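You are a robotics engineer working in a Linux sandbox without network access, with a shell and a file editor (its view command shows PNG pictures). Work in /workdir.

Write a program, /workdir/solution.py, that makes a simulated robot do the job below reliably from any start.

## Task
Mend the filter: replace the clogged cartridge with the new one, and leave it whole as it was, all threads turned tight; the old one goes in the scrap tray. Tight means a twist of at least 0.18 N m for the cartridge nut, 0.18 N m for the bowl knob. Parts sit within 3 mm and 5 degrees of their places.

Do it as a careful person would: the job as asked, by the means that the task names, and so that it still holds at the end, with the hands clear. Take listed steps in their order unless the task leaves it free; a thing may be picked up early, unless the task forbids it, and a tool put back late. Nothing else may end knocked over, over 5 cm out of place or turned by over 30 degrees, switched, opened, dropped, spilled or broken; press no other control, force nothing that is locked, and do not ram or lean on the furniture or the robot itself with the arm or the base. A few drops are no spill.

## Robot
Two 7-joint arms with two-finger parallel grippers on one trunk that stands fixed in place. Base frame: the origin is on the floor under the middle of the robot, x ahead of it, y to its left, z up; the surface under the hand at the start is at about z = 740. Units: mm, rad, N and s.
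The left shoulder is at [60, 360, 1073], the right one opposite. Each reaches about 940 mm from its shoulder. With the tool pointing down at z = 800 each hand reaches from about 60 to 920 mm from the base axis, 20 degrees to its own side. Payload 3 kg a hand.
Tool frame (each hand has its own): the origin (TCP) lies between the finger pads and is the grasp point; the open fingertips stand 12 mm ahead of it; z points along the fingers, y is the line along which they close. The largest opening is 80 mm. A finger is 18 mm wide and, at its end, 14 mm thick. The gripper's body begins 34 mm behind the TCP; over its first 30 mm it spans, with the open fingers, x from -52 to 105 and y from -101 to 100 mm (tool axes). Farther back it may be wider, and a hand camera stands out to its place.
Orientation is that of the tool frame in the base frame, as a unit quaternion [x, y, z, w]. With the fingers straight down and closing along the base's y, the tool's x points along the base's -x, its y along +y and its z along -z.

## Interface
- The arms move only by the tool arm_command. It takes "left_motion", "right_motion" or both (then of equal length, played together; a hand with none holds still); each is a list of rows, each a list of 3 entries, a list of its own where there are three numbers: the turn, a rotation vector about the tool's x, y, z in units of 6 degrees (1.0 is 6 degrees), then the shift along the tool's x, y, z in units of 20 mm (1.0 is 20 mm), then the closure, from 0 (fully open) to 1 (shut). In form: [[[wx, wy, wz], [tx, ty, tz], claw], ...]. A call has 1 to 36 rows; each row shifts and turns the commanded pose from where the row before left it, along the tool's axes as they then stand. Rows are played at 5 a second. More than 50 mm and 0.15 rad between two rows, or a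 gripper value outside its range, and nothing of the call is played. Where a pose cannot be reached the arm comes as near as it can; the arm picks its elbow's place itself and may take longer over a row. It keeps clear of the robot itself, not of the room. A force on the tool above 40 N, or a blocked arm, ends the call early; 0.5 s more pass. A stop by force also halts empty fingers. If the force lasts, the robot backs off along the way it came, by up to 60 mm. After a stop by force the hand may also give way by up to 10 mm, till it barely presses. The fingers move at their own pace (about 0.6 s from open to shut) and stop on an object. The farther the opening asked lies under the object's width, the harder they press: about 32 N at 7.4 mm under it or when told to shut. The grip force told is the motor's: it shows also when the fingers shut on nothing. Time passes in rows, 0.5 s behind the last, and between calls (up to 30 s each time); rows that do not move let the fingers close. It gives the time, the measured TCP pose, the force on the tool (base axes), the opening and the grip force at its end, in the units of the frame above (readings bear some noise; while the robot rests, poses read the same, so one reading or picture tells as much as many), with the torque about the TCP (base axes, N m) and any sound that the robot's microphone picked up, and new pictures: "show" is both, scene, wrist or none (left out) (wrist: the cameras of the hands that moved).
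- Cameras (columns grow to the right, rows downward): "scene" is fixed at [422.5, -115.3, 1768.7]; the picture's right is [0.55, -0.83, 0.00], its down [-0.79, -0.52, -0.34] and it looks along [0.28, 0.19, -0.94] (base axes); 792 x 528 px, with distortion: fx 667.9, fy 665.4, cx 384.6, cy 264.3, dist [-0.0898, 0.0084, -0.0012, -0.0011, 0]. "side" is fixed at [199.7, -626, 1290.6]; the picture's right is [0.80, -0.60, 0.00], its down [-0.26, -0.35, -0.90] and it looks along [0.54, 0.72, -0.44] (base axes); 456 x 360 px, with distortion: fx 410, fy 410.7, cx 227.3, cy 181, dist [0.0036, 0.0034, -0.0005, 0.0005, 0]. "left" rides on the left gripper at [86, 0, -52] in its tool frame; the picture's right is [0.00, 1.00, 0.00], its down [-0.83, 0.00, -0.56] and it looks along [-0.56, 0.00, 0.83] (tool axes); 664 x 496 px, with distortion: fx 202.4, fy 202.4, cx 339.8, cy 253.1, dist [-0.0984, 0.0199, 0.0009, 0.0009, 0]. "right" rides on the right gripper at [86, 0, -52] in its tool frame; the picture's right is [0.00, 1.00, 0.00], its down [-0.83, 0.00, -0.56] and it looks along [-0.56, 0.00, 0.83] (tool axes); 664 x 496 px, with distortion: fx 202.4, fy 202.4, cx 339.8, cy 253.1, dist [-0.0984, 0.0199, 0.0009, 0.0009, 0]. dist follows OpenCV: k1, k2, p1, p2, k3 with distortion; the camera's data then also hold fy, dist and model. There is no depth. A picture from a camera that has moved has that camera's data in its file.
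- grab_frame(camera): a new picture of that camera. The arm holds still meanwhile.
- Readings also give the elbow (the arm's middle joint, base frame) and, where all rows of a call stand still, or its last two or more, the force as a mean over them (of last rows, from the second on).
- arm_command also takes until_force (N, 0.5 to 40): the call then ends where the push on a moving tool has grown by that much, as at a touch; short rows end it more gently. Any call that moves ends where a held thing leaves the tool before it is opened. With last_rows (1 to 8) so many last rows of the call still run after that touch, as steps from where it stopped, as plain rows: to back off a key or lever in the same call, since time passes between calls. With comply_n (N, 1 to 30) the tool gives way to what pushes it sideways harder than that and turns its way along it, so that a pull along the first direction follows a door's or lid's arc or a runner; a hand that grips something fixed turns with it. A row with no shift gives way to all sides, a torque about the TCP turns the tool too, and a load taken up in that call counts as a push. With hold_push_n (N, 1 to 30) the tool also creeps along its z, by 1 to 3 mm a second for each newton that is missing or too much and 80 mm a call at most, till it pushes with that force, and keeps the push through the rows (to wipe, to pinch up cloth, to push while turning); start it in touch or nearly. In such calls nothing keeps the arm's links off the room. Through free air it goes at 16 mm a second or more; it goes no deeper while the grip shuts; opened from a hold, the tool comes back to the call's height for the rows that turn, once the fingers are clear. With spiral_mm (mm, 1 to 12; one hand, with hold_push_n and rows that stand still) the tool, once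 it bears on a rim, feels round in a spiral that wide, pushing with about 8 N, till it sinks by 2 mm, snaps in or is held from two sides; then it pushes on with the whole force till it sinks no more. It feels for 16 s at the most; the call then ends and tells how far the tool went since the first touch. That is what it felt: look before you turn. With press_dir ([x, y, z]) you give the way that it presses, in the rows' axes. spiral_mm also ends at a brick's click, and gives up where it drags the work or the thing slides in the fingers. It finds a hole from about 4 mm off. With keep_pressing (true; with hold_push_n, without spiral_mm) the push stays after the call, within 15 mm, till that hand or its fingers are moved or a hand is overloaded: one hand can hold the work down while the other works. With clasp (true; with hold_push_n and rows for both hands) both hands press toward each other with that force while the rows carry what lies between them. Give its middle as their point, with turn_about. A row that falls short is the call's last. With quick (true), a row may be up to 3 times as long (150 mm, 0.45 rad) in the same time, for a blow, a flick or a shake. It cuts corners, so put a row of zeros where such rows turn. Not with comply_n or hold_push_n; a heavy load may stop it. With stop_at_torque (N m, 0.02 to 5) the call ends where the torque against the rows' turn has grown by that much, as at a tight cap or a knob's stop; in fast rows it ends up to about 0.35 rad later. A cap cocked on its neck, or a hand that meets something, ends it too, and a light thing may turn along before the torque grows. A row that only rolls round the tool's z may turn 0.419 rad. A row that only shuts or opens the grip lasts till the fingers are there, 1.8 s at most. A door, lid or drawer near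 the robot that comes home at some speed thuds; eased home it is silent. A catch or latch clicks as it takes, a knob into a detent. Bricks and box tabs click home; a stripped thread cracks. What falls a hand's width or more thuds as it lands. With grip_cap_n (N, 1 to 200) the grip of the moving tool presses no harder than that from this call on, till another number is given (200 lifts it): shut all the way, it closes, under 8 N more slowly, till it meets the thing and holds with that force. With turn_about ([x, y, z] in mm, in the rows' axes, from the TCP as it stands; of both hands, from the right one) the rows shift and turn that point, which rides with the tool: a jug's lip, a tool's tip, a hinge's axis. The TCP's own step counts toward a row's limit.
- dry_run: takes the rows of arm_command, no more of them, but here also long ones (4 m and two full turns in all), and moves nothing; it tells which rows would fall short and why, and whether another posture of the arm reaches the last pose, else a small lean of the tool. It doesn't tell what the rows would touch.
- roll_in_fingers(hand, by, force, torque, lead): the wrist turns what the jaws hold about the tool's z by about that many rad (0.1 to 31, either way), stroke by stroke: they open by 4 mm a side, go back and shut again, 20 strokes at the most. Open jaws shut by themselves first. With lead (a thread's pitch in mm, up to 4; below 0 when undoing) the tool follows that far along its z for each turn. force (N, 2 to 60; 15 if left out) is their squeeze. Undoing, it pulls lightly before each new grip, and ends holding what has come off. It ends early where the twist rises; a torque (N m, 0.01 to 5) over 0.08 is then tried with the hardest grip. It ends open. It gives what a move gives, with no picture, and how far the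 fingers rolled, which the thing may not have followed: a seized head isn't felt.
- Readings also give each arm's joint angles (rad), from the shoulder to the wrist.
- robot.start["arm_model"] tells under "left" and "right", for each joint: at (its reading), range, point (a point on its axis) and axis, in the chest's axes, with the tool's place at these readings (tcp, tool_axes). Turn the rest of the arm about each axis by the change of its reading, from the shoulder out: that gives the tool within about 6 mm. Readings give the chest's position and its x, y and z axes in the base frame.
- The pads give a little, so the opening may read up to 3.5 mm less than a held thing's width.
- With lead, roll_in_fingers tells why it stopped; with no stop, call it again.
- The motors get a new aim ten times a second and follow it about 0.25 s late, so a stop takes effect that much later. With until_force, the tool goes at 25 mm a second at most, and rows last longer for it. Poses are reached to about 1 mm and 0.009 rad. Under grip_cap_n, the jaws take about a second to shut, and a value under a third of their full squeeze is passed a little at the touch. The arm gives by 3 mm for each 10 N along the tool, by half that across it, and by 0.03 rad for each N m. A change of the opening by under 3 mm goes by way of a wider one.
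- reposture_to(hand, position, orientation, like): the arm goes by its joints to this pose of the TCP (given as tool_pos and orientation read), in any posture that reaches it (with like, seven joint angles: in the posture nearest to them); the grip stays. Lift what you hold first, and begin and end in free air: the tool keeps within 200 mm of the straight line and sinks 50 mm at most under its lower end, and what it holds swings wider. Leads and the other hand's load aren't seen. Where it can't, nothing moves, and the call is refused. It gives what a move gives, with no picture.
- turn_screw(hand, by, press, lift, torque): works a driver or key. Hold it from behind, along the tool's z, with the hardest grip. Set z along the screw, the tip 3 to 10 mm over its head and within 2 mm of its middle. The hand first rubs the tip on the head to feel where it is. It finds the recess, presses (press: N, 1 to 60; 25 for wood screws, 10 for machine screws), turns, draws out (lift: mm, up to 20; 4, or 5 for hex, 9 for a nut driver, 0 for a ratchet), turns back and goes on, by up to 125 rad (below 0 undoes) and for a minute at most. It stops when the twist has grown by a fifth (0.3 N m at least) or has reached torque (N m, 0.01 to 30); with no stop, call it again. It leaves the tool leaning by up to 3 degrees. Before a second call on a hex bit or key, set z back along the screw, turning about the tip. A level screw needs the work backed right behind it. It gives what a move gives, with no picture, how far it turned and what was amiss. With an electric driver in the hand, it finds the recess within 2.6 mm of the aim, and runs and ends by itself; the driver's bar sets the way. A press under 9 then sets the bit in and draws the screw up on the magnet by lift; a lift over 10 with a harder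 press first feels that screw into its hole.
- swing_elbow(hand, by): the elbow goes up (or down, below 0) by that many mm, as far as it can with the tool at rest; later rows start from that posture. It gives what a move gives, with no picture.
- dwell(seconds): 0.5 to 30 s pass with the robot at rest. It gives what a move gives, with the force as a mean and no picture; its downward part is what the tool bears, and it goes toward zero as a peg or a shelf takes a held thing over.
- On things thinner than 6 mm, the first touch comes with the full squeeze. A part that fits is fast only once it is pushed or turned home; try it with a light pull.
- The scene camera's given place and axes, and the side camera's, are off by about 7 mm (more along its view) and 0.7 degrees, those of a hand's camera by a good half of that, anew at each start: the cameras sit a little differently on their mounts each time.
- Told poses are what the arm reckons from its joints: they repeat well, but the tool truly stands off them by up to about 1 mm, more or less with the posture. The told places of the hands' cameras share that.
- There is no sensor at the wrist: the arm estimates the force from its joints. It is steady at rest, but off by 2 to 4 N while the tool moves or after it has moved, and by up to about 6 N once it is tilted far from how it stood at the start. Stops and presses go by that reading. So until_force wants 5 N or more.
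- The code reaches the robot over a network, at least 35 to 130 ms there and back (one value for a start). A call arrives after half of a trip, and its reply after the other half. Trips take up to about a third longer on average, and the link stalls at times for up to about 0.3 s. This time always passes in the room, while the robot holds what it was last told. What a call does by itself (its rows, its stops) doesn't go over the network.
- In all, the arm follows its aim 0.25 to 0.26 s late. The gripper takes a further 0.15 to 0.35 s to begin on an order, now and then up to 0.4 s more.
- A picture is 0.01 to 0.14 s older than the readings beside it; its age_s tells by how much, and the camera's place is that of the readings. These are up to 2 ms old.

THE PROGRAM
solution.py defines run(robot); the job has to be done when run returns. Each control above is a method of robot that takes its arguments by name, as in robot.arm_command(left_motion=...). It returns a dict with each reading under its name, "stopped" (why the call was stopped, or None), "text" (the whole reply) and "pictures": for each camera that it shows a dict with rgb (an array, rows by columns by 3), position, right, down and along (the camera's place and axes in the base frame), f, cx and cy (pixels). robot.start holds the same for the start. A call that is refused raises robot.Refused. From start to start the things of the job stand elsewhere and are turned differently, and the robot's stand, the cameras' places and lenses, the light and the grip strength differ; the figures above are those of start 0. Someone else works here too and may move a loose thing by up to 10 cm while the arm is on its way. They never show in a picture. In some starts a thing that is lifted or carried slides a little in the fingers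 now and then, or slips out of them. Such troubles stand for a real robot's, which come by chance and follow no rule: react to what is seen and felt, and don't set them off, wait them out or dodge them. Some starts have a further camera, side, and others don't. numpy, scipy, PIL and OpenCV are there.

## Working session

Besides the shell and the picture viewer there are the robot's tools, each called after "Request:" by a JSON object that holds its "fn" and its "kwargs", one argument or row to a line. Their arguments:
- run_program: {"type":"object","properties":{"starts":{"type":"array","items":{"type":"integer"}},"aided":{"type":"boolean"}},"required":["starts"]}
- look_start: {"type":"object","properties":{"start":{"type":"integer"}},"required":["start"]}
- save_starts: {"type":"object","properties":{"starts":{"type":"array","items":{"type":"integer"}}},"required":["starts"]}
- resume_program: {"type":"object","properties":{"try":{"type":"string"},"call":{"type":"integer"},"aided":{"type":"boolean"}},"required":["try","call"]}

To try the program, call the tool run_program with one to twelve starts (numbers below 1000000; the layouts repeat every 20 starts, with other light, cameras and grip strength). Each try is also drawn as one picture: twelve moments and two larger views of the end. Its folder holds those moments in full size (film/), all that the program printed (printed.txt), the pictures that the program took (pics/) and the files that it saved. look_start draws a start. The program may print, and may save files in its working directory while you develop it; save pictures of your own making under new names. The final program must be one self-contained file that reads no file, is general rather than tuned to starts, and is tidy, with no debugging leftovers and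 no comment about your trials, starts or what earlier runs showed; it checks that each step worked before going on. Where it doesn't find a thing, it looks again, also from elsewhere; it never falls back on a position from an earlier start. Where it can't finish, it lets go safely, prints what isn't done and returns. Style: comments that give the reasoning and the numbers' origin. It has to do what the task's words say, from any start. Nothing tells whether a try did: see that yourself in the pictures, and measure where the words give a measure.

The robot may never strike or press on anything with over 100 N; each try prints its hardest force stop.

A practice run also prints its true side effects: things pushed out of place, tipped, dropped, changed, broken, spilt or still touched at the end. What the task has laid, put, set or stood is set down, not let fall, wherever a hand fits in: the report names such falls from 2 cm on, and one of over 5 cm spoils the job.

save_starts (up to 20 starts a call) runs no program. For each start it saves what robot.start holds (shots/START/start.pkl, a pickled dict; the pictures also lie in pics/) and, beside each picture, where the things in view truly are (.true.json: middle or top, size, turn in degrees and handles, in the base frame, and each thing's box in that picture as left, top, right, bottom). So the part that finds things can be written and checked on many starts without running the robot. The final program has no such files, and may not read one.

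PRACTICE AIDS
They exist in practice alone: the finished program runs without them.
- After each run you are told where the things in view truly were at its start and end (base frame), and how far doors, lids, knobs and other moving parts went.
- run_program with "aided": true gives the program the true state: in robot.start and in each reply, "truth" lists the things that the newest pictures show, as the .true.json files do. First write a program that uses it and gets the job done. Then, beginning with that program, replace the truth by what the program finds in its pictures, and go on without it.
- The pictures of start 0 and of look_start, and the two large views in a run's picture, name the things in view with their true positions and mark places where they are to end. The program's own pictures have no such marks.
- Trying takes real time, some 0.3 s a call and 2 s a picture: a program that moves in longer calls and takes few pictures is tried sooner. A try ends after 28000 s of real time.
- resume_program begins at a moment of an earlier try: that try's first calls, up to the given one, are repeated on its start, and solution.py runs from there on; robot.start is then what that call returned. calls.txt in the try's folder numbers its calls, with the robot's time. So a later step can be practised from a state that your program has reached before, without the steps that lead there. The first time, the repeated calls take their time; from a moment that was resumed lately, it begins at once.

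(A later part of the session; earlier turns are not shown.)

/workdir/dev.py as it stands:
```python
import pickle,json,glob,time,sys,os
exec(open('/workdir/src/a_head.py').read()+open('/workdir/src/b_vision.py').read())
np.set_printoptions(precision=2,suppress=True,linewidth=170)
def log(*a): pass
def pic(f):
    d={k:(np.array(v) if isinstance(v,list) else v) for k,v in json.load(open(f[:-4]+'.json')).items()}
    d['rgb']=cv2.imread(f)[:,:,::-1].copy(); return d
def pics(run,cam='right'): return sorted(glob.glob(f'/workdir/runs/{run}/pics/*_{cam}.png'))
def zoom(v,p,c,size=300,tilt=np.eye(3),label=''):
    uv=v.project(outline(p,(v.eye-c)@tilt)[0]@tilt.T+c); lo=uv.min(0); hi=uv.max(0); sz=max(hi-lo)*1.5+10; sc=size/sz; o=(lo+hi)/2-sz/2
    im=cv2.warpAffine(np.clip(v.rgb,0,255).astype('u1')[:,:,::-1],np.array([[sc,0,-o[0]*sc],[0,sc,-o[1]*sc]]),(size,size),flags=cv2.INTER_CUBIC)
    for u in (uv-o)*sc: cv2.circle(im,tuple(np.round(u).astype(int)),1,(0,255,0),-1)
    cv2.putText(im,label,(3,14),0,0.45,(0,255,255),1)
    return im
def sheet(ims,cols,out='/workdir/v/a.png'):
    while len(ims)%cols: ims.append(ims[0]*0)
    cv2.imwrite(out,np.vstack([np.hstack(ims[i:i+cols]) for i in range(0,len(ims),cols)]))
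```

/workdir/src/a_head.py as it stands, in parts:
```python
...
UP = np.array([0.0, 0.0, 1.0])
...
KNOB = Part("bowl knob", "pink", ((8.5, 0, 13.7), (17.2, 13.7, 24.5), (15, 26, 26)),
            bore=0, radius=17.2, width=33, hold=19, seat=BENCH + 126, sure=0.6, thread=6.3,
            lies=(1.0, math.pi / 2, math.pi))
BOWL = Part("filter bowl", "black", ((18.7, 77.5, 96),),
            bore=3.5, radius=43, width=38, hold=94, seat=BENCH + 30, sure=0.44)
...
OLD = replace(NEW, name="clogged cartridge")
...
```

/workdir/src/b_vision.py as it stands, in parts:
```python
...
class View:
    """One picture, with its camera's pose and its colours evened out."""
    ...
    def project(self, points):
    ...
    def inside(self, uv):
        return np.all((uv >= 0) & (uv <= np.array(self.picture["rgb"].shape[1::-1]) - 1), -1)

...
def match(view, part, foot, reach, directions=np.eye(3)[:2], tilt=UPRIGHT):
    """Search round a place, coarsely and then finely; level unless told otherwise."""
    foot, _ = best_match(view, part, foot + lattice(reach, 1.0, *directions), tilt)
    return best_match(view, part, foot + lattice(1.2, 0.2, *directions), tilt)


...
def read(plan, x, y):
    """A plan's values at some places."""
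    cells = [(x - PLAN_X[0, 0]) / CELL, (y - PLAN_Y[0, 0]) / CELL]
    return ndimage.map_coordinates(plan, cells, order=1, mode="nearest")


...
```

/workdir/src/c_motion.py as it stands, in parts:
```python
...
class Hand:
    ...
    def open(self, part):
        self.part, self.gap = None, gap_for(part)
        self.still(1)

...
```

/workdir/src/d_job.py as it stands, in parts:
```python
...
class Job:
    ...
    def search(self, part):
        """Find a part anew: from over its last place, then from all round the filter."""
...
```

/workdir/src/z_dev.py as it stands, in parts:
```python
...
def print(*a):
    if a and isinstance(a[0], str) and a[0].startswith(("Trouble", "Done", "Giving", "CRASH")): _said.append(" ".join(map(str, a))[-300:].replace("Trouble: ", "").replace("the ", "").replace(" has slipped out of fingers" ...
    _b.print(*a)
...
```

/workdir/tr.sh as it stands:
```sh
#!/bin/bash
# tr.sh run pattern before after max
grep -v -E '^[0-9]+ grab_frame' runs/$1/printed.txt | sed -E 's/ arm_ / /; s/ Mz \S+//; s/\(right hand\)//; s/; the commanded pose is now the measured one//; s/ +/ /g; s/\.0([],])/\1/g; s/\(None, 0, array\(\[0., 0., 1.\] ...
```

```bash
cd /workdir && for r in runs/016_*; do python3 - $r <<'E'
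import sys,re
L=open(sys.argv[1]+'/printed.txt').read().split('\n')
for i,l in enumerate(L):
    m=re.match(r'Trouble: DROP (.*) at (\d+)',l)
    if m:
        ts=[t[0] for x in L[i:i+40] if 'T:' in x for t in [re.search(r'(?<='+m[1]+r' )\[.*?\] yaw \S+ tilt \S+',x)] if t]
        print(sys.argv[1][9:],m[1],m[2],[re.sub(r'\.0| yaw \S+','',t) for t in ts[:5]])
E
done; python3 - <<'E'
import cv2,glob,numpy as np
ims=[cv2.imread(sorted(glob.glob(f'/workdir/runs/016_start{s}/film/*'))[-1]) for s in (12,15,17,11)]
print([i.shape for i in ims], sorted(glob.glob('/workdir/runs/016_start12/film/*')))
ims=[cv2.resize(i,(800,500)) for i in ims]
cv2.imwrite('/workdir/v/a.png',np.vstack([np.hstack(ims[:2]),np.hstack(ims[2:])]))
E
```

```text
start11 bowl knob 75 ['[559, -73, 753] tilt 180', '[560, -73, 753] tilt 180', '[560, -74, 917] tilt 180', '[560, -73, 917] tilt 180', '[439, -89, 915] tilt 123']
start11 filter bowl 70 ['[466, -69, 783] tilt 90', '[466, -75, 782] tilt 90']
start11 cartridge nut 36 ['[311, 36, 748] tilt 180', '[313, 37, 748] tilt 180', '[314, 36, 910] tilt 180', '[314, 36, 910] tilt 180', '[392, -60, 916] tilt 103']
start11 clogged cartridge 14 ['[602, -121, 768] tilt 90']
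start12 bowl knob 18 ['[441, -240, 753] tilt 179', '[442, -240, 753] tilt 180', '[442, -241, 753] tilt 180', '[442, -240, 917] tilt 180', '[400, -153, 915] tilt 123']
start12 filter bowl 44 ['[189, -213, 784] tilt 10', '[198, -213, 772] tilt 66', '[198, -213, 772] tilt 64', '[198, -213, 772] tilt 64', '[198, -213, 771] tilt 61']
start12 cartridge nut 55 ['[375, -124, 748] tilt 0', '[375, -125, 748] tilt 0', '[376, -125, 758] tilt 0', '[376, -127, 748] tilt 0']
start12 clogged cartridge 17 ['[375, -29, 766] tilt 180', '[374, -29, 776] tilt 180', '[376, -29, 928] tilt 180']
start14 bowl knob 14 ['[641, -88, 879] tilt 0']
start15 bowl knob 19 ['[539, -102, 754] tilt 179', '[538, -103, 753] tilt 180', '[539, -103, 753] tilt 180', '[539, -104, 916] tilt 179', '[539, -104, 917] tilt 179']
start15 filter bowl 50 ['[198, -103, 771] tilt 63', '[198, -103, 771] tilt 62', '[198, -103, 771] tilt 61', '[198, -103, 770] tilt 57', '[198, -103, 769] tilt 52']
start15 cartridge nut 10 ['[266, -77, 757] tilt 115', '[271, -45, 757] tilt 115', '[280, -36, 757] tilt 115']
start15 clogged cartridge 84 ['[525, -158, 768] tilt 90']
start16 bowl knob 73 ['[718, -257, 753] tilt 0', '[718, -257, 763] tilt 0', '[718, -257, 915] tilt 0', '[717, -257, 915] tilt 0']
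start16 filter bowl 29 ['[736, -87, 838] tilt 28']
start17 bowl knob 26 ['[448, -213, 755] tilt 61', '[449, -213, 755] tilt 60', '[449, -213, 920] tilt 60', '[572, -129, 914] tilt 4', '[573, -130, 791] tilt 4']
start17 filter bowl 9 ['[686, 13, 838] tilt 28']
start18 bowl knob 19 ['[574, -69, 753] tilt 180', '[575, -69, 917] tilt 180', '[543, -42, 916] tilt 103', '[542, -41, 795] tilt 103', '[542, -41, 767] tilt 103']
start18 filter bowl 33 ['[696, 55, 838] tilt 28', '[697, 54, 838] tilt 28', '[697, 55, 838] tilt 28']
start3 bowl knob 52 ['[568, -215, 755] tilt 60', '[568, -215, 755] tilt 60', '[567, -216, 918] tilt 60', '[485, -184, 912] tilt 3', '[485, -184, 790] tilt 3']
start3 filter bowl 57 ['[341, -34, 176] tilt 107', '[197, 211, 55] tilt 100', '[193, 222, 43] tilt 90']
start3 cartridge nut 8 ['[-115, -157, 67] tilt 58', '[-124, -190, 54] tilt 0']
start4 bowl knob 20 ['[347, -238, 753] tilt 180', '[347, -238, 917] tilt 180', '[434, -131, 917] tilt 103']
start4 filter bowl 69 ['[266, -369, 112] tilt 173', '[458, -468, 46] tilt 94', '[561, -327, 43] tilt 90', '[663, -195, 43] tilt 90', '[720, -122, 43] tilt 90']
start6 bowl knob 58 ['[619, -108, 753] tilt 180', '[618, -108, 753] tilt 180', '[618, -109, 917] tilt 180', '[618, -108, 917] tilt 180', '[598, -101, 917] tilt 103']
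start6 filter bowl 21 ['[735, 16, 838] tilt 28']
start8 bowl knob 45 ['[511, -321, 757] tilt 90', '[269, -313, 129] tilt 90', '[-23, -309, 17] tilt 90', '[-309, -289, 17] tilt 90', '[-439, -280, 17] tilt 90']
start8 filter bowl 76 ['[548, -241, 791] tilt 3', '[544, -238, 788] tilt 0', '[544, -237, 799] tilt 0', '[543, -239, 950] tilt 0']
start8 cartridge nut 10 ['[214, -5, 72] tilt 104', '[169, 2, 54] tilt 180']
start8 clogged cartridge 13 ['[768, -237, 768] tilt 90', '[777, -240, 768] tilt 90']
start9 bowl knob 41 ['[451, -32, 753] tilt 180', '[450, -31, 753] tilt 180', '[451, -32, 917] tilt 179', '[451, -31, 917] tilt 179', '[388, -36, 917] tilt 102']
start9 filter bowl 39 ['[339, -13, 791] tilt 168', '[342, 1, 789] tilt 175', '[338, -1, 788] tilt 180']
start9 cartridge nut 22 ['[418, -123, 757] tilt 115', '[416, -113, 757] tilt 115', '[407, -154, 757] tilt 115', '[415, -143, 757] tilt 115', '[366, -95, 757] tilt 115']
start9 clogged cartridge 69 ['[408, 73, 768] tilt 90']
[(400, 640, 3), (400, 640, 3), (400, 640, 3), (400, 640, 3)] ['/workdir/runs/016_start12/film/00_0s.png', '/workdir/runs/016_start12/film/01_10s.png', '/workdir/runs/016_start12/film/02_28s.png', '/workdir/runs/016_start12/film/03_232s.png', '/workdir/runs/016_start12/film/04_275s.png', '/workdir/runs/016_start12/film/05_328s.png', '/workdir/runs/016_start12/film/06_387s.png', '/workdir/runs/016_start12/film/07_455s.png', '/workdir/runs/016_start12/film/08_536s.png', '/workdir/runs/016_start12/film/09_748s.png', '/workdir/runs/016_start12/film/10_876s.png', '/workdir/runs/016_start12/film/11_992s.png']
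```

View /workdir/v/a.png

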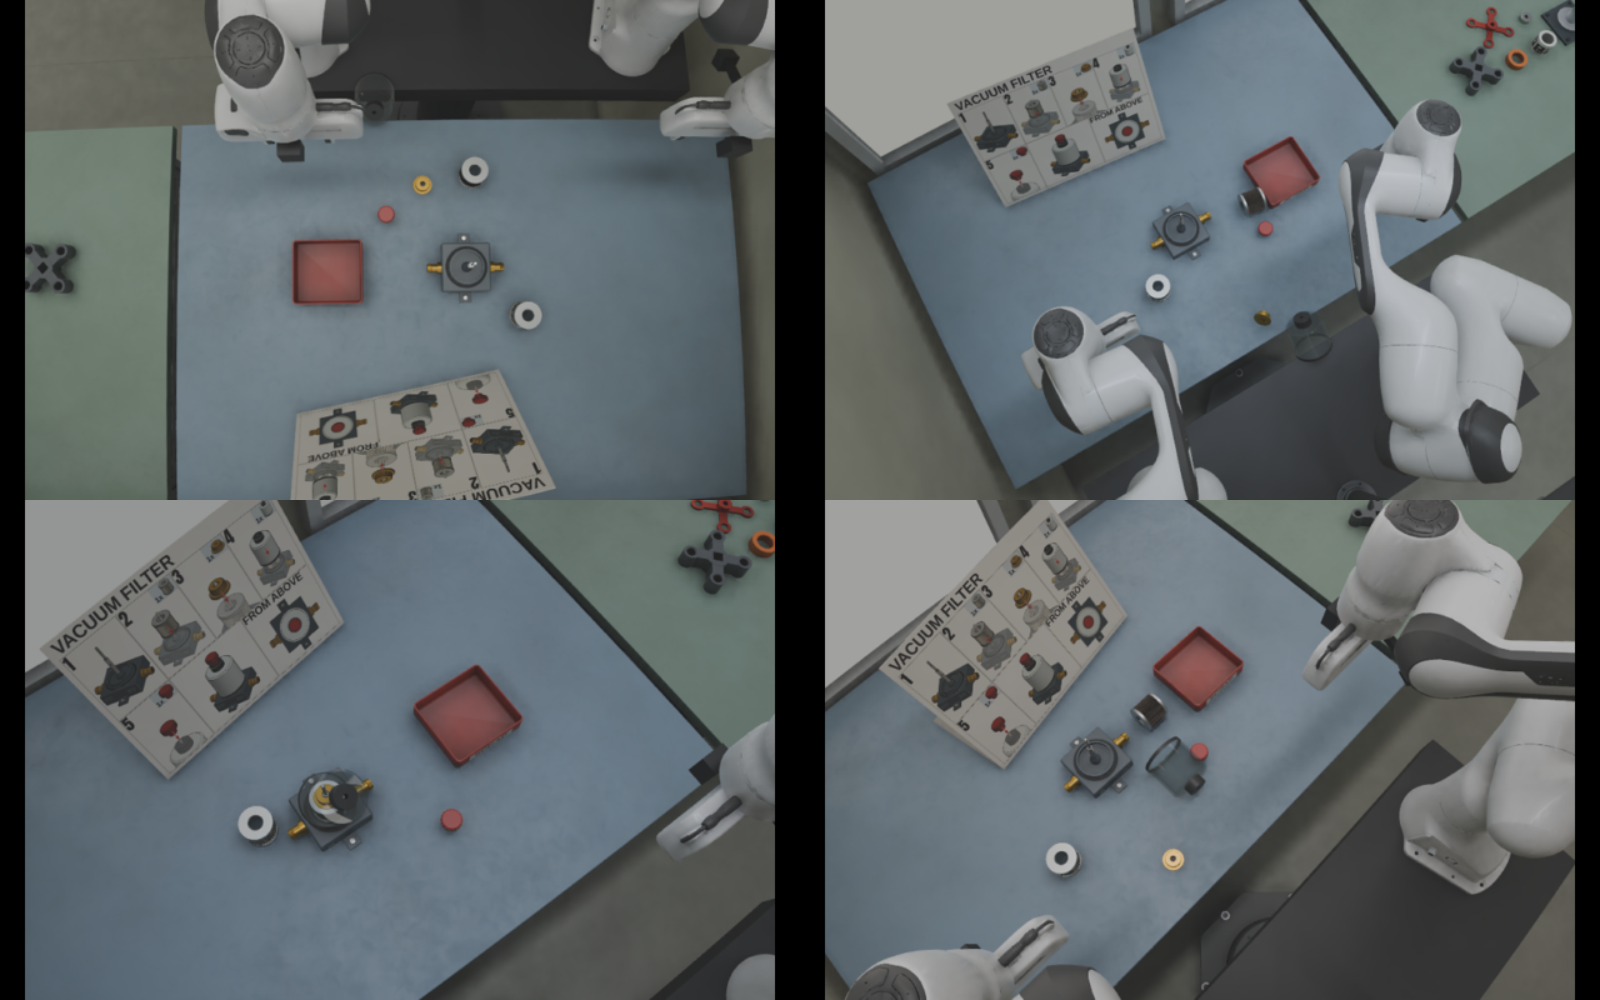

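```bash
cd /workdir && W=200 ./tr.sh 016_start8 "DROP filter bowl" 0 60 1 | grep -v "## spot" | tail -42; echo ======; W=200 ./tr.sh 016_start12 "DROP cartridge nut" 0 100 1 | grep -v "## spot" | tail -62 | head -50
```

```text
154 [444.9] [4] r p [543.4, -238.8, 921.5] yl 0.04 -0.006 F [-0.3, 0.5, -1.8] op 63.6 0.0 q [0, 0.7, 0.2] el [164, -329, 1381] 
 ## confirm filter bowl [ 544.23 -237.78 740. ] [0.43 0.42 0. ] 0.72
 ## stance right filter bowl 0.04 0.0 0.05 84.8
157 [448.1] [6] r p [544.2, -238.3, 857.9] yl 0.04 -0.002 F [0.6, 0.3, 1.2] op 63.6 0.1 q [0.1, 0.5, 0.2] el [206, -311, 1361] 
 ## confirm filter bowl [ 544.48 -237.98 740. ] [ 0.25 -0.2 0. ] 0.71
159 [449.9] [4, 7] r p [544.5, -238, 838.4] yl 0.05 -0.002 F [0.3, 1.4, 0.6] op 63.6 0.1 q [0.1, 0.5, 0.1] el [219, -306, 1353] 
160 [451.1] [3, 7] r p [544.6, -237.6, 834.2] yl 0.05 0.006 F [-0.6, 1.8, 0.4] op 63.6 0.1 q [0.1, 0.5, 0.1] el [223, -305, 1351] 
161 [452.2] [1] r p [544.7, -237.6, 834.1] yl 0.04 0.008 F [0.3, 2.2, 0.9] op 37.4 24.9 q [0.1, 0.5, 0.1] el [223, -305, 1351] 
 ## grip filter bowl [ 544.1 -237.8 740. ] [-0.38 0.18 0. ] 0.67
163 [453.6] [4, 14] r p [544, -237.2, 844.5] yl 0.05 0.008 F [0.4, 0.7, -3.3] op 37.4 25.4 q [0.1, 0.5, 0.1] el [215, -307, 1355] 
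 T: filter bowl [544, -237, 799] yaw -51.0 tilt 0 rel [0, 0.2, -45.5]
164 [456.8] [13] r p [543.9, -238.4, 996.3] yl 0.04 0.006 F [0.8, 1, -2.8] op 37.4 24.8 q [-0, 0.9, 0.2] el [126, -346, 1392] 
 T: filter bowl [543, -239, 950] yaw -51.0 tilt 0 rel [-0.9, -0.6, -46.3]
 ## hold filter bowl same 0.73 fit 0.73 0 [-0.8 -0.04 1. ] [ 542.69 -238.63 903.2 ]
 ## stance right filter bowl -0.03 0.0 0.04 62.66
167 [459.4] [3] r p [603.5, -209.8, 996.3] yl -0.03 -0.004 F [-0.1, 0, -0.9] op 37.4 24.6 q [0, 0.9, 0.3] el [177, -323, 1376] 
 T: filter bowl [603, -209, 950] yaw -55.0 tilt 1 rel [-0.5, 0.8, -46.3]
168 [462.3] [11] r p [603.9, -209.9, 873.8] yl -0.03 -0.004 F [0.9, -0.6, 0] op 37.4 24.7 q [0.1, 0.6, 0.2] el [232, -294, 1343] 
 T: filter bowl [604, -210, 828] yaw -55.0 tilt 1 rel [0.1, -0.1, -45.8]
 ## hold filter bowl same 0.75 fit 0.75 0 [-1. 0.03 0.2 ] [ 603.42 -210.07 779.9 ]
170 [466.6] [17, 7] r p [604.2, -210.3, 834.1] yl -0.03 -0.004 F [1.1, -0.7, 2.1] op 37.4 25.1 q [0.1, 0.5, 0.2] el [253, -286, 1326] stopped in row 16 : TOUCH
 T: filter bowl [604, -211, 788] yaw -55.0 tilt 0 rel [-0.2, -0.7, -46.1]
171 [467.8] [1] r p [603.5, -210.4, 834.3] yl -0.03 0.006 F [1.3, -1, 1.8] op 63.6 0.0 q [0.1, 0.6, 0.2] el [253, -286, 1326] 
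172 [468.7] [2] r p [603.1, -209.8, 857.5] yl -0.03 0.008 F [-0.6, 1.1, 0.2] op 63.6 0.1 q [0.1, 0.6, 0.2] el [241, -291, 1336] 
 ## confirm filter bowl [ 603.9 -210.07 740. ] [-0.83 0.43 0. ] 0.73
Trouble: OK
 ## stance right cartridge nut -0.02 0.0 0.02 61.0
175 [470.9] [6] r p [603.7, -209.8, 917.3] yl -0.03 0.008 F [-1.1, -0.4, 0.4] op 53.6 0.0 q [0.1, 0.7, 0.3] el [211, -305, 1357] 
176 [472.8] [7] r p [749.8, -79.3, 919] yl -0.02 -0.002 F [-0.6, -1.1, -0.4] op 53.6 0.0 q [0.1, 1.1, 0.4] el [315, -243, 1240] 
177 [474.4] [5] r p [749.9, -79.2, 860.5] yl -0.02 -0.006 F [0.3, -0.7, -0.2] op 53.6 0.1 q [0.1, 1, 0.4] el [327, -238, 1217] 
 ## on stud cartridge nut -0.25 0.77
179 [475.6] [3, 7] r p [750.4, -78.8, 849.1] yl -0.02 -0.004 F [1.4, -1.1, 0.1] op 53.6 0.1 q [0.1, 0.9, 0.4] el [329, -237, 1211] 
180 [476.7] [3, 7] r p [750.3, -80, 845] yl -0.02 0.006 F [0.5, -0.5, -1.1] op 53.6 0.0 q [0.1, 1, 0.4] el [331, -237, 1208] 
181 [528.5] roll ['right', -12.57, 30, 0.7, -1] r p [749.9, -79.5, 847.4] yl 3.13 -0.004 F [1.4, 0.9, 0] op 44.4 0.1 q [-0.5, 1, -2.5] el [358, -304, 1196] fingers rolled: -12.566 | strokes: 5
 T: cartridge nut [750, -80, 832] yaw -91.0 tilt 0 rel [0.1, -0.5, -15.4]
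182 [529.5] [2, 7] r p [751, -79.6, 844.9] yl 3.13 0.004 F [0.8, 0.4, 0.7] op 44.4 0.0 q [-0.5, 1, -2.5] el [358, -306, 1195] 
183 [589.3] roll ['right', -12.57, 30, 0.7, -1] r p [749.4, -79.8, 847.7] yl -3.14 0.006 F [0.3, -0.4, -0.3] op 44.4 0.1 q [-0.5, 1, -2.5] el [357, -307, 1198] fingers rolled: -12.566 | strokes: 5
 T: cartridge nut [750, -80, 834] yaw -91.0 tilt 0 rel [0.6, -0.2, -13.7]
184 [590.4] [3, 7] r p [750.4, -79.5, 845.4] yl -3.14 0.006 F [0.2, -0.1, 0.5] op 44.4 0.1 q [-0.5, 1, -2.5] el [358, -308, 1196] 
185 [650.8] roll ['right', -12.57, 30, 0.7, -1] r p [749.4, -79.7, 847.9] yl -3.14 0.008 F [0.7, 1.5, 0.2] op 44.4 0.2 q [-0.5, 1, -2.5] el [357, -309, 1198] fingers rolled: -12.566 | strokes: 5
 T: cartridge nut [750, -80, 836] yaw -91.0 tilt 0 rel [0.6, -0.3, -11.9]
186 [651.9] [3, 7] r p [750.6, -79.6, 844.8] yl -3.14 -0.000 F [0.4, 1.7, 0.6] op 44.4 0.1 q [-0.5, 1, -2.5] el [359, -308, 1194] 
======
 ## stance right cartridge nut 0.03 0 0.03 39.9
279 [828] [3] r p [375.8, -127.8, 917.7] yl 0.03 -0.002 F [-0.7, -0.2, 0.7] op 53.9 0.1 q [0.1, 0.6, 0.6] el [71, -336, 1399] 
280 [830.7] [11] r p [375.4, -128.2, 795.5] yl 0.03 -0.002 F [-1.3, 1.4, 0.7] op 53.9 0.0 q [-0.2, 0.2, 0.7] el [189, -284, 1363] 
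 ## stance right cartridge nut 0.03 0.0 0.03 25.0
283 [834.7] [11] r p [377, -128.4, 922.4] yl 0.03 0.004 F [-1.8, -1.7, 0.4] op 53.9 0.1 q [0.1, 0.6, 0.5] el [67, -337, 1399] 
 ## confirm cartridge nut [ 377.23 -129.81 740. ] [ 0.43 -1.61 0. ] 0.87
 ## stance right cartridge nut 0.03 0.0 0.03 25.0
286 [840.1] [13] r p [377.7, -129, 777.5] yl 0.03 0.004 F [-2.8, -0.6, 2.1] op 53.9 0.0 q [-0.2, 0.2, 0.8] el [207, -276, 1352] 
 ## confirm cartridge nut [ 376.92 -128.02 740. ] [-0.31 1.79 0. ] 0.87
288 [841.8] [1] r p [376.3, -128.2, 777.8] yl 0.03 0.004 F [-0.7, -1.3, 1.1] op 53.9 0.0 q [-0.2, 0.2, 0.8] el [206, -276, 1353] 
 ## confirm cartridge nut [ 377.22 -127.81 740. ] [0.3 0.2 0. ] 0.87
290 [844.5] [4, 7] r p [377.1, -127.6, 761.6] yl 0.02 -0.004 F [-2, 0.4, -0.8] op 53.9 0.1 q [-0.2, 0.1, 0.8] el [219, -264, 1342] 
291 [845.7] [3, 7] r p [377.5, -127.6, 757.5] yl 0.02 -0.004 F [-0.6, 0.4, -0.4] op 53.9 0.0 q [-0.2, 0.1, 0.8] el [222, -261, 1339] 
292 [847.1] [1] r p [377.5, -127.6, 757.1] yl 0.02 -0.004 F [-1.3, -0.4, -0.6] op 27.9 34.9 q [-0.2, 0.1, 0.8] el [222, -261, 1339] 
 ## grip cartridge nut [ 376.5 -128. 740. ] [-0.72 -0.19 0. ] 0.72
294 [848.6] [4, 14] r p [377.1, -127.7, 767] yl 0.02 -0.006 F [-1.9, -1, -1.7] op 27.9 34.7 q [-0.2, 0.1, 0.8] el [214, -268, 1346] 
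 T: cartridge nut [376, -128, 758] yaw 51.0 tilt 0 rel [-1.1, -0.3, -9]
295 [851.8] [13] r p [378.5, -128.2, 919] yl 0.02 0.002 F [-1.3, -1.6, -3.7] op 27.9 34.7 q [0.1, 0.6, 0.5] el [70, -335, 1398] 
 T: cartridge nut [377, -128, 910] yaw 51.0 tilt 0 rel [-1.5, 0.2, -9]
 ## hold cartridge nut same 0.79 fit 0.79 0 [ 0.8 0.02 -1.2 ] [ 378.2 -128.48 900.7 ]
 ## stance right cartridge nut -0.04 0.0 0.04 26.06
298 [856.8] [11] r p [375.3, -113.5, 797.3] yl -0.03 0.002 F [-0.3, -2.1, -2] op 27.9 35.3 q [-0.2, 0.2, 0.8] el [190, -282, 1362] 
 T: cartridge nut [374, -113, 788] yaw 48.0 tilt 0 rel [-1.3, 0.5, -9.3]
 ## hold cartridge nut same 0.77 fit 0.77 0 [-0.2 0.01 -0.6 ] [ 373.98 -113.77 779.6 ]
300 [861.3] [17, 7] r p [375.3, -113.4, 757] yl -0.04 0.004 F [-1.1, -2.8, 1.9] op 27.9 35.1 q [-0.2, 0.1, 0.9] el [223, -258, 1337] stopped in row 16 : TOUCH
 T: cartridge nut [374, -113, 748] yaw 48.0 tilt 0 rel [-1.3, 0.4, -9]
301 [862.5] [1] r p [375.3, -113.4, 756.9] yl -0.04 0.004 F [-1.3, -2.2, 1] op 53.9 0.1 q [-0.2, 0.1, 0.9] el [223, -258, 1337] 
302 [863.5] [2] r p [375.3, -113.7, 778.5] yl -0.04 0.002 F [-0.3, 0.4, 0.8] op 53.9 0.1 q [-0.2, 0.2, 0.9] el [206, -271, 1351] 
 ## confirm cartridge nut [ 374.74 -113.69 740. ] [ 0.6 -0.02 0. ] 0.87
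Trouble: OK
 ## stance right clogged cartridge -1.3 0.7 2.91 50.57
305 [867.4] [12] r p [375.1, -113.6, 917.4] yl -0.04 0.002 F [0.3, -0.7, -3.2] op 80.0 0.0 q [0.1, 0.6, 0.6] el [75, -330, 1398] 
306 [870.4] [12] r p [550.9, -30.2, 917.8] yl -1.30 0.696 F [-0.7, -0.6, 0.9] op 80.0 0.0 q [0.9, 0.8, 1.1] el [232, -299, 1343] 
307 [872.4] [7] r p [550.3, -29.5, 844.2] yl -1.30 0.702 F [0, 0.2, 2.1] op 80.0 0.0 q [1, 0.7, 0.9] el [271, -288, 1312] 
 ## on stud clogged cartridge -1.2 0.79
309 [874.3] [6, 7] r p [550.4, -30.6, 815.9] yl -1.30 0.702 F [1.2, 1.5, 2.3] op 80.0 0.0 q [1, 0.7, 0.9] el [286, -285, 1297] 
310 [875.5] [3, 7] r p [550.4, -30.2, 811.5] yl -1.30 0.703 F [-0.8, -0.4, 0.6] op 80.0 0.0 q [1, 0.7, 0.9] el [289, -285, 1294] 
311 [876.7] [1] r p [550.4, -30.2, 811.6] yl -1.30 0.703 F [-1, -0.4, 0.4] op 54.2 34.5 q [1, 0.7, 0.9] el [288, -285, 1294] 
 ## grip clogged cartridge [550.4 -29.6 770. ] [0.35 0.65 0. ] 0.75
313 [878.2] [4, 14] r p [550.7, -30.3, 821.8] yl -1.29 0.699 F [0, 0, -0.5] op 54.2 35.2 q [1, 0.7, 0.9] el [283, -286, 1300] 
 T: clogged cartridge [550, -30, 806] yaw -90.0 tilt 0 rel [-0.7, 0.3, -15.8]
314 [881] [11] r p [551, -30.7, 943.1] yl -1.30 0.701 F [-2.1, 0.7, 1.2] op 54.2 35.7 q [0.9, 0.8, 1.1] el [220, -303, 1352] 
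 T: clogged cartridge [550, -30, 927] yaw -90.0 tilt 0 rel [-1, 0.7, -16.1]
 T: clogged cartridge [550, -30, 928] yaw -90.0 tilt 0
 ## hold clogged cartridge same 0.73 fit 0.72 -0.03 [ 0.01 -0.05 0.2 ] [551.06 -30.22 901.7 ]
 ## no stance right clogged cartridge [ 565. -312. 786.] 11 0
Trouble: the right hand has no room or reach for the clogged cartridge
 ## stance right clogged cartridge -1.12 0.7 2.86 19.9
317 [883.5] [1] r p [534.2, -28.8, 942.8] yl -1.30 0.701 F [0.8, 1.6, 0.4] op 54.2 34.6 q [0.9, 0.8, 1.1] el [210, -304, 1358] 
 T: clogged cartridge [534, -28, 927] yaw -90.0 tilt 0 rel [-0.2, 0.8, -15.8]
```

```bash
cd /workdir && grep "## spot filter bowl" runs/016_start12/printed.txt | sed -E 's/array//g; s/ +/ /g; s/\(\[0., 0., 1.\]\)//g' | tail -8 | cut -c1-200; for s in 15 11 12 18 4 6 9; do echo start $s; awk '/DROP bowl knob/{f=1} /Trouble: OK/{exit} f' runs/016_start$s/printed.txt | grep -oE "T:.*bowl knob \[[^]]*\] yaw \S+ tilt \S+( rel \[[^]]*\])?|## stance right bowl knob \S+ \S+" | sed -E 's/T:.*bowl knob \[[^,]*,[^,]*, ([0-9]+).0\] yaw \S+ tilt (\S+).*/\1:\2/; s/## stance right bowl knob (\S+) (\S+)/(\1 \2)/' | uniq | tr '\n' ' ' | cut -c1-1500; echo; done
```

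```text
 ## spot filter bowl (([550.05, -30.25, 767. ]), 0.28, ) (([521.8, -98.8, 740. ]), 0.42, ) (None, 0.0, )
 ## spot filter bowl (([550.05, -30.25, 768.4 ]), 0.13, ) (([ 540.4, -106.4, 740. ]), 0.38, ) (None, 0.0, )
 ## spot filter bowl (([550.05, -30.25, 768. ]), 0.34, ) (([ 637.2, -341.4, 740. ]), 0.46, ) (None, 0.0, )
 ## spot filter bowl (([550.05, -30.25, 764.8 ]), 0.0, ) (([ 731.4, -306. , 740. ]), 0.27, ) (None, 0.0, )
 ## spot filter bowl (([550.05, -30.25, 769.6 ]), 0.42, ) (([458.6, 31.6, 740. ]), 0.42, ) (None, 0.0, )
 ## spot filter bowl (([550.05, -30.25, 768.4 ]), 0.25, ) (([727.4, -78.2, 740. ]), 0.42, ) (None, 0.0, )
 ## spot filter bowl (([550.05, -30.25, 766.4 ]), 0.38, ) (([534.8, -84.2, 740. ]), 0.43, ) (None, 0.0, )
 ## spot filter bowl (([550.05, -30.25, 766. ]), 0.28, ) (([521.6, -98.6, 740. ]), 0.43, ) (None, 0.0, )
start 15
754:179 753:180 (0.7 0) (0.99 0) 753:180 916:179 917:179 (-1.43 1.0) 916:123 793:123 765:123 753:180 (0.02 0) (1.57 -0.35) 753:180 916:179 (-1.6 1.0) 916:103 794:103 765:103 757:90 (-0.03 0) (-1.58 0.35) 757:90 920:90 (-1.6 1.0) 915:53 792:53 764:53 753:180 (-0.03 0) (1.61 -0.35) 753:180 917:180 (-1.6 1.0) 916:103 795:103 766:103 755:60 (-0.04 0) (1.35 0) 755:60 917:60 918:60 (1.62 -0.4) 915:37 790:37 756:37 757:90 (-0.04 0) (-1.3 0) 920:90 (-1.6 1.0) 914:33 793:33 765:33 755:60 (-0.0 0) (1.29 0) 755:59 918:59 (1.62 -0.4) 915:36 791:36 756:36 757:90 (-0.04 0) (-1.59 0.35) 757:90 920:90 (-1.6 1.0) 913:53 793:53 764:53 753:180 (-0.03 0) (-0.02 0) (1.62 -0.35) 916:180 (-1.6 1.0) 915:102 795:103 767:103 755:60 (-0.02 0) (-1.61 0.35) 755:59 918:60 918:59 (-1.6 1.0) 913:22 791:22 763:22 753:0 (-0.04 0) (-0.04 0.0) 753:0 764:1 916:1 (-0.02 0.0) 915:1 793:1 753:0 

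start 11
753:180 (0.33 0) (1.12 0) 753:180 917:180 (-1.48 1.0) 915:123 794:123 766:123 753:180 (-0.04 0) (1.51 -0.35) 917:180 (-1.48 1.0) 917:103 794:103 766:103 757:90 (0.01 0) (-1.58 0.35) 757:89 921:89 (-1.48 1.0) 914:52 792:52 764:52 753:180 (0.01 0) (1.56 -0.35) 917:180 (-1.48 1.0) 916:103 794:103 766:103 755:60 (-0.0 0) (-1.59 0.35) 755:59 918:59 (-1.48 1.0) 913:22 791:22 763:22 753:0 (-0.02 0) (-0.02 0.0) 763:0 915:1 (0.0 0.0) 915:1 793:0 753:0 

start 12
753:179 753:180 (0.02 0) (0.0 0) 753:180 917:180 (-1.55 1.0) 915:123 793:123 765:123 753:180 (-0.01 0) (1.44 -0.35) 753:180 916:179 (-1.55 1.0) 916:103 794:103 766:103 755:60 (0.02 0) (-1.38 0) 755:60 918:60 (-1.55 1.0) 914:8 790:8 763:8 753:0 (0.04 0) (0.04 0.0) 753:1 763:1 915:1 (0.02 0.0) 915:1 793:1 753:1 753:0 

start 18
753:180 (0.02 0) (1.57 -0.35) 917:180 (-1.51 1.0) 916:103 795:103 767:103 755:60 (-0.03 0) (-1.52 0.35) 918:60 919:60 (-1.51 1.0) 913:23 791:23 762:23 753:0 (-0.03 0) (-0.03 0.0) 753:0 763:0 915:0 (-0.01 0.0) 915:0 793:0 753:0 

start 4
753:180 (0.03 0) (0.01 0) (1.25 -0.35) 917:180 (-1.55 1.0) 917:103 795:103 767:103 755:60 (0.03 0) (-1.37 0) 755:60 918:60 (-1.55 1.0) 913:8 791:8 763:8 755:60 (0.01 0) (0.31 0) 755:60 919:60 (-1.55 1.0) 913:16 792:16 764:16 753:0 (0.03 0) (0.03 0.0) (0.04 0.0) 763:0 915:0 (0.04 0.0) 915:0 793:0 753:0 

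start 6
753:180 (0.03 0) (1.27 -0.35) 753:180 917:180 (-1.55 1.0) 917:103 796:102 767:103 755:60 (0.03 0) (-1.47 0) 755:60 919:60 (-1.55 1.0) 914:6 791:6 762:6 756:38 755:60 (0.04 0) (0.24 0) 755:60 918:60 (-1.55 1.0) 913:19 791:19 762:19 753:0 (0.04 0) (0.04 0.0) 753:0 763:0 915:0 (-0.03 0.0) 915:0 793:0 753:1 753:0 

start 9
753:180 (0.0 0) (1.55 -0.35) 753:180 917:179 (-1.52 1.0) 917:102 796:102 766:102 755:60 (-0.04 0) (-1.53 0.35) 755:61 917:61 (-1.52 1.0) 913:23 790:24 761:23 753:0 (-0.05 0) (-0.05 0.0) 753:0 762:0 915:0 (-0.04 0.0) 915:0 793:0 753:0 
```

```bash
cd /workdir && for s in 9 11; do awk '/DROP clogged/{f=1} f' runs/016_start$s/printed.txt | grep -E "## spot|grab" | sed -E 's/array//g; s/ +/ /g; s/\(\[0., 0., 1.\]\)//g; s/np.float64//g' | head -8 | cut -c1-260; done; ls runs/016_start9/pics | tail -5; tail -3 runs/016_start9/calls.txt
```

```text
301 grab_frame ['right']
 ## spot clogged cartridge (([550.1 , 69.92, 764.8 ]), 0.29, ) (([415.2, 72.4, 740. ]), 0.42, ) (([ 288.6, -113.8, 767.3]), 0.03, ([1., 0., 0.])) (([ 610. , -147.6, 744. ]), 0.24, ) (([ 594.43, -151.7 , 771.3 ]), 0.36, ([0.87, 0.5 , 0. ]))
304 grab_frame ['right']
 ## spot clogged cartridge (([550.1 , 69.92, 766. ]), 0.33, ) (([401.6, 60. , 740. ]), 0.48, ) (([ 180.6, -416.6, 767.3]), 0.13, ([1., 0., 0.])) (([ 590.8, -274.4, 744. ]), 0.41, ) (([ 626.6 , -259.97, 771.3 ]), 0.52, ([-0.26, -0.97, 0. ]))
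308 grab_frame ['left']
 ## spot clogged cartridge (([550.1 , 69.92, 769. ]), 0.4, ) (([486.2, 114. , 740. ]), 0.43, ) (([ 178.2, -102. , 767.3]), 0.11, ([1., 0., 0.])) (([ 577. , -143.2, 744. ]), 0.3, ) (([ 563.18, -166.22, 771.3 ]), 0.56, ([0.71, 0.71, 0. ]))
312 grab_frame ['right']
 ## spot clogged cartridge (([550.1 , 69.92, 764.8 ]), 0.33, ) (([538.6, 132.2, 740. ]), 0.38, ) (([312.6, 115.2, 767.3]), 0.03, ([1., 0., 0.])) (([ 599.2, -168.8, 744. ]), 0.3, ) (([ 538.6, -147.2, 771.3]), 0.55, ([-1., 0., 0.]))
366 grab_frame ['right']
 ## spot clogged cartridge (([600.43, 19.83, 765.4 ]), 0.26, ) (([ 605. , -132.2, 740. ]), 0.48, ) (([ 334.2, -167. , 767.3]), 0.01, ([1., 0., 0.])) (([ 563.2, -293.2, 744. ]), 0.26, ) (([ 645.38, -292.98, 771.3 ]), 0.3, ([ 0.71, -0.71, 0. ]))
369 grab_frame ['right']
 ## spot clogged cartridge (([600.43, 19.83, 768.2 ]), 0.33, ) (([542.2, -28.8, 740. ]), 0.42, ) (([ 232.2, -435.8, 767.3]), 0.2, ([1., 0., 0.])) (([ 640.2, -306.6, 744. ]), 0.31, ) (([ 545.7 , -223.77, 771.3 ]), 0.33, ([0.5 , 0.87, 0. ]))
373 grab_frame ['left']
 ## spot clogged cartridge (([600.43, 19.83, 765.8 ]), 0.45, ) (([ 589. , -118.2, 740. ]), 0.57, ) (([230.4, 52.2, 767.3]), 0.24, ([1., 0., 0.])) (([ 626. , -188.6, 744. ]), 0.34, ) (([ 600.58, -201.02, 771.3 ]), 0.58, ([0.71, 0.71, 0. ]))
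378 grab_frame ['right']
 ## spot clogged cartridge (([600.43, 19.83, 770.8 ]), 0.23, ) (([551.8, -37. , 740. ]), 0.28, ) (([ 602.6, -141.8, 767.3]), 0.5, ([0., 1., 0.])) (([ 655.4, -190.4, 744. ]), 0.28, ) (([ 645.1 , -206.77, 771.3 ]), 0.36, ([0.5 , 0.87, 0. ]))
363_right.png
366_right.json
366_right.png
369_right.json
369_right.png
339 963.4 s arm_command
340 964.2 s arm_command
341 966.5 s arm_command
```

```bash
cd /workdir && cat > t5.py <<'E'
from dev import *
cases=[('016_start9',OLD,(408,73,768),300,340),('016_start11',OLD,(602,-121,768),365,400),('016_start15',OLD,(525,-158,768),620,660),('016_start8',OLD,(777,-240,768),370,400),
('016_start11',BOWL,(466,-75,783),225,250),('016_start17',BOWL,(686,13,838),100,130),('016_start16',BOWL,(736,-87,838),90,110),('016_start18',BOWL,(697,55,838),130,150),('016_start6',BOWL,(735,16,838),160,190),('016_start9',BOWL,(338,-1,788),130,150),('016_start14',KNOB,(641,-88,879),40,70)]
def after_drop(run,part):
    L=open(f'runs/{run}/printed.txt').read().split('\n')
    i=[k for k,l in enumerate(L) if 'DROP '+part.name in l][0]
    n=sum('grab_frame' in l for l in L[:i]); 
    fs=sorted(f for f in glob.glob(f'runs/{run}/pics/*.png') if not os.path.basename(f).startswith('000'))
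    return fs[n:], len(fs), sum('grab_frame' in l for l in L)
if __name__=='__main__':
  ims=[]
  for run,part,c,a,b in cases:
    fs,n1,n2=after_drop(run,part); print(run,n1,n2,[os.path.basename(f) for f in fs[:7]])
    for f in (fs+fs[-1:]*7)[:7]:
        v=View(pic(f)); ims.append(zoom(v,part,np.array(c)-part.height/2*UP,200,label=run[9:]+' '+os.path.basename(f)[:5]) if v.inside(v.project(np.array(c,float))) else np.zeros((200,200,3),'u1'))
  sheet(ims[:35],7); sheet(ims[35:],7,'/workdir/v/b.png')
E
sed -i 's/for u in (uv-o)\*sc: cv2.circle/for u in (uv-o)*sc if not os.environ.get("PLAIN") else []: cv2.circle/' dev.py; PLAIN=1 python3 t5.py
```

```text
016_start9 74 74 ['330_right.png', '334_right.png', '338_left.png', '342_right.png', '345_right.png', '348_right.png', '351_right.png']
016_start11 86 86 ['399_right.png', '402_right.png', '406_left.png', '411_right.png', '415_right.png', '418_right.png', '421_right.png']
016_start15 131 131 ['643_right.png', '646_right.png', '650_right.png', '656_left.png', '660_right.png', '663_right.png', '666_right.png']
016_start8 106 106 ['392_right.png', '395_right.png', '398_right.png', '401_right.png', '405_right.png', '408_right.png', '411_right.png']
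016_start11 86 86 ['231_right.png', '234_right.png', '239_right.png', '244_left.png', '249_right.png', '253_right.png', '256_right.png']
016_start17 46 46 ['131_right.png', '134_right.png', '137_right.png', '141_right.png', '144_right.png', '147_right.png', '150_right.png']
016_start16 71 71 ['106_right.png', '109_right.png', '113_right.png', '118_right.png', '121_right.png', '124_right.png', '127_right.png']
016_start18 64 64 ['153_right.png', '156_right.png', '160_left.png', '166_right.png', '171_left.png', '175_right.png', '179_right.png']
016_start6 58 58 ['176_right.png', '179_right.png', '183_right.png', '187_right.png', '192_left.png', '196_right.png', '199_right.png']
016_start9 74 74 ['151_right.png', '155_right.png', '159_right.png', '164_left.png', '168_right.png', '172_right.png', '175_right.png']
016_start14 66 66 ['054_right.png', '059_right.png', '064_right.png', '068_right.png', '073_right.png', '076_right.png', '080_right.png']
```

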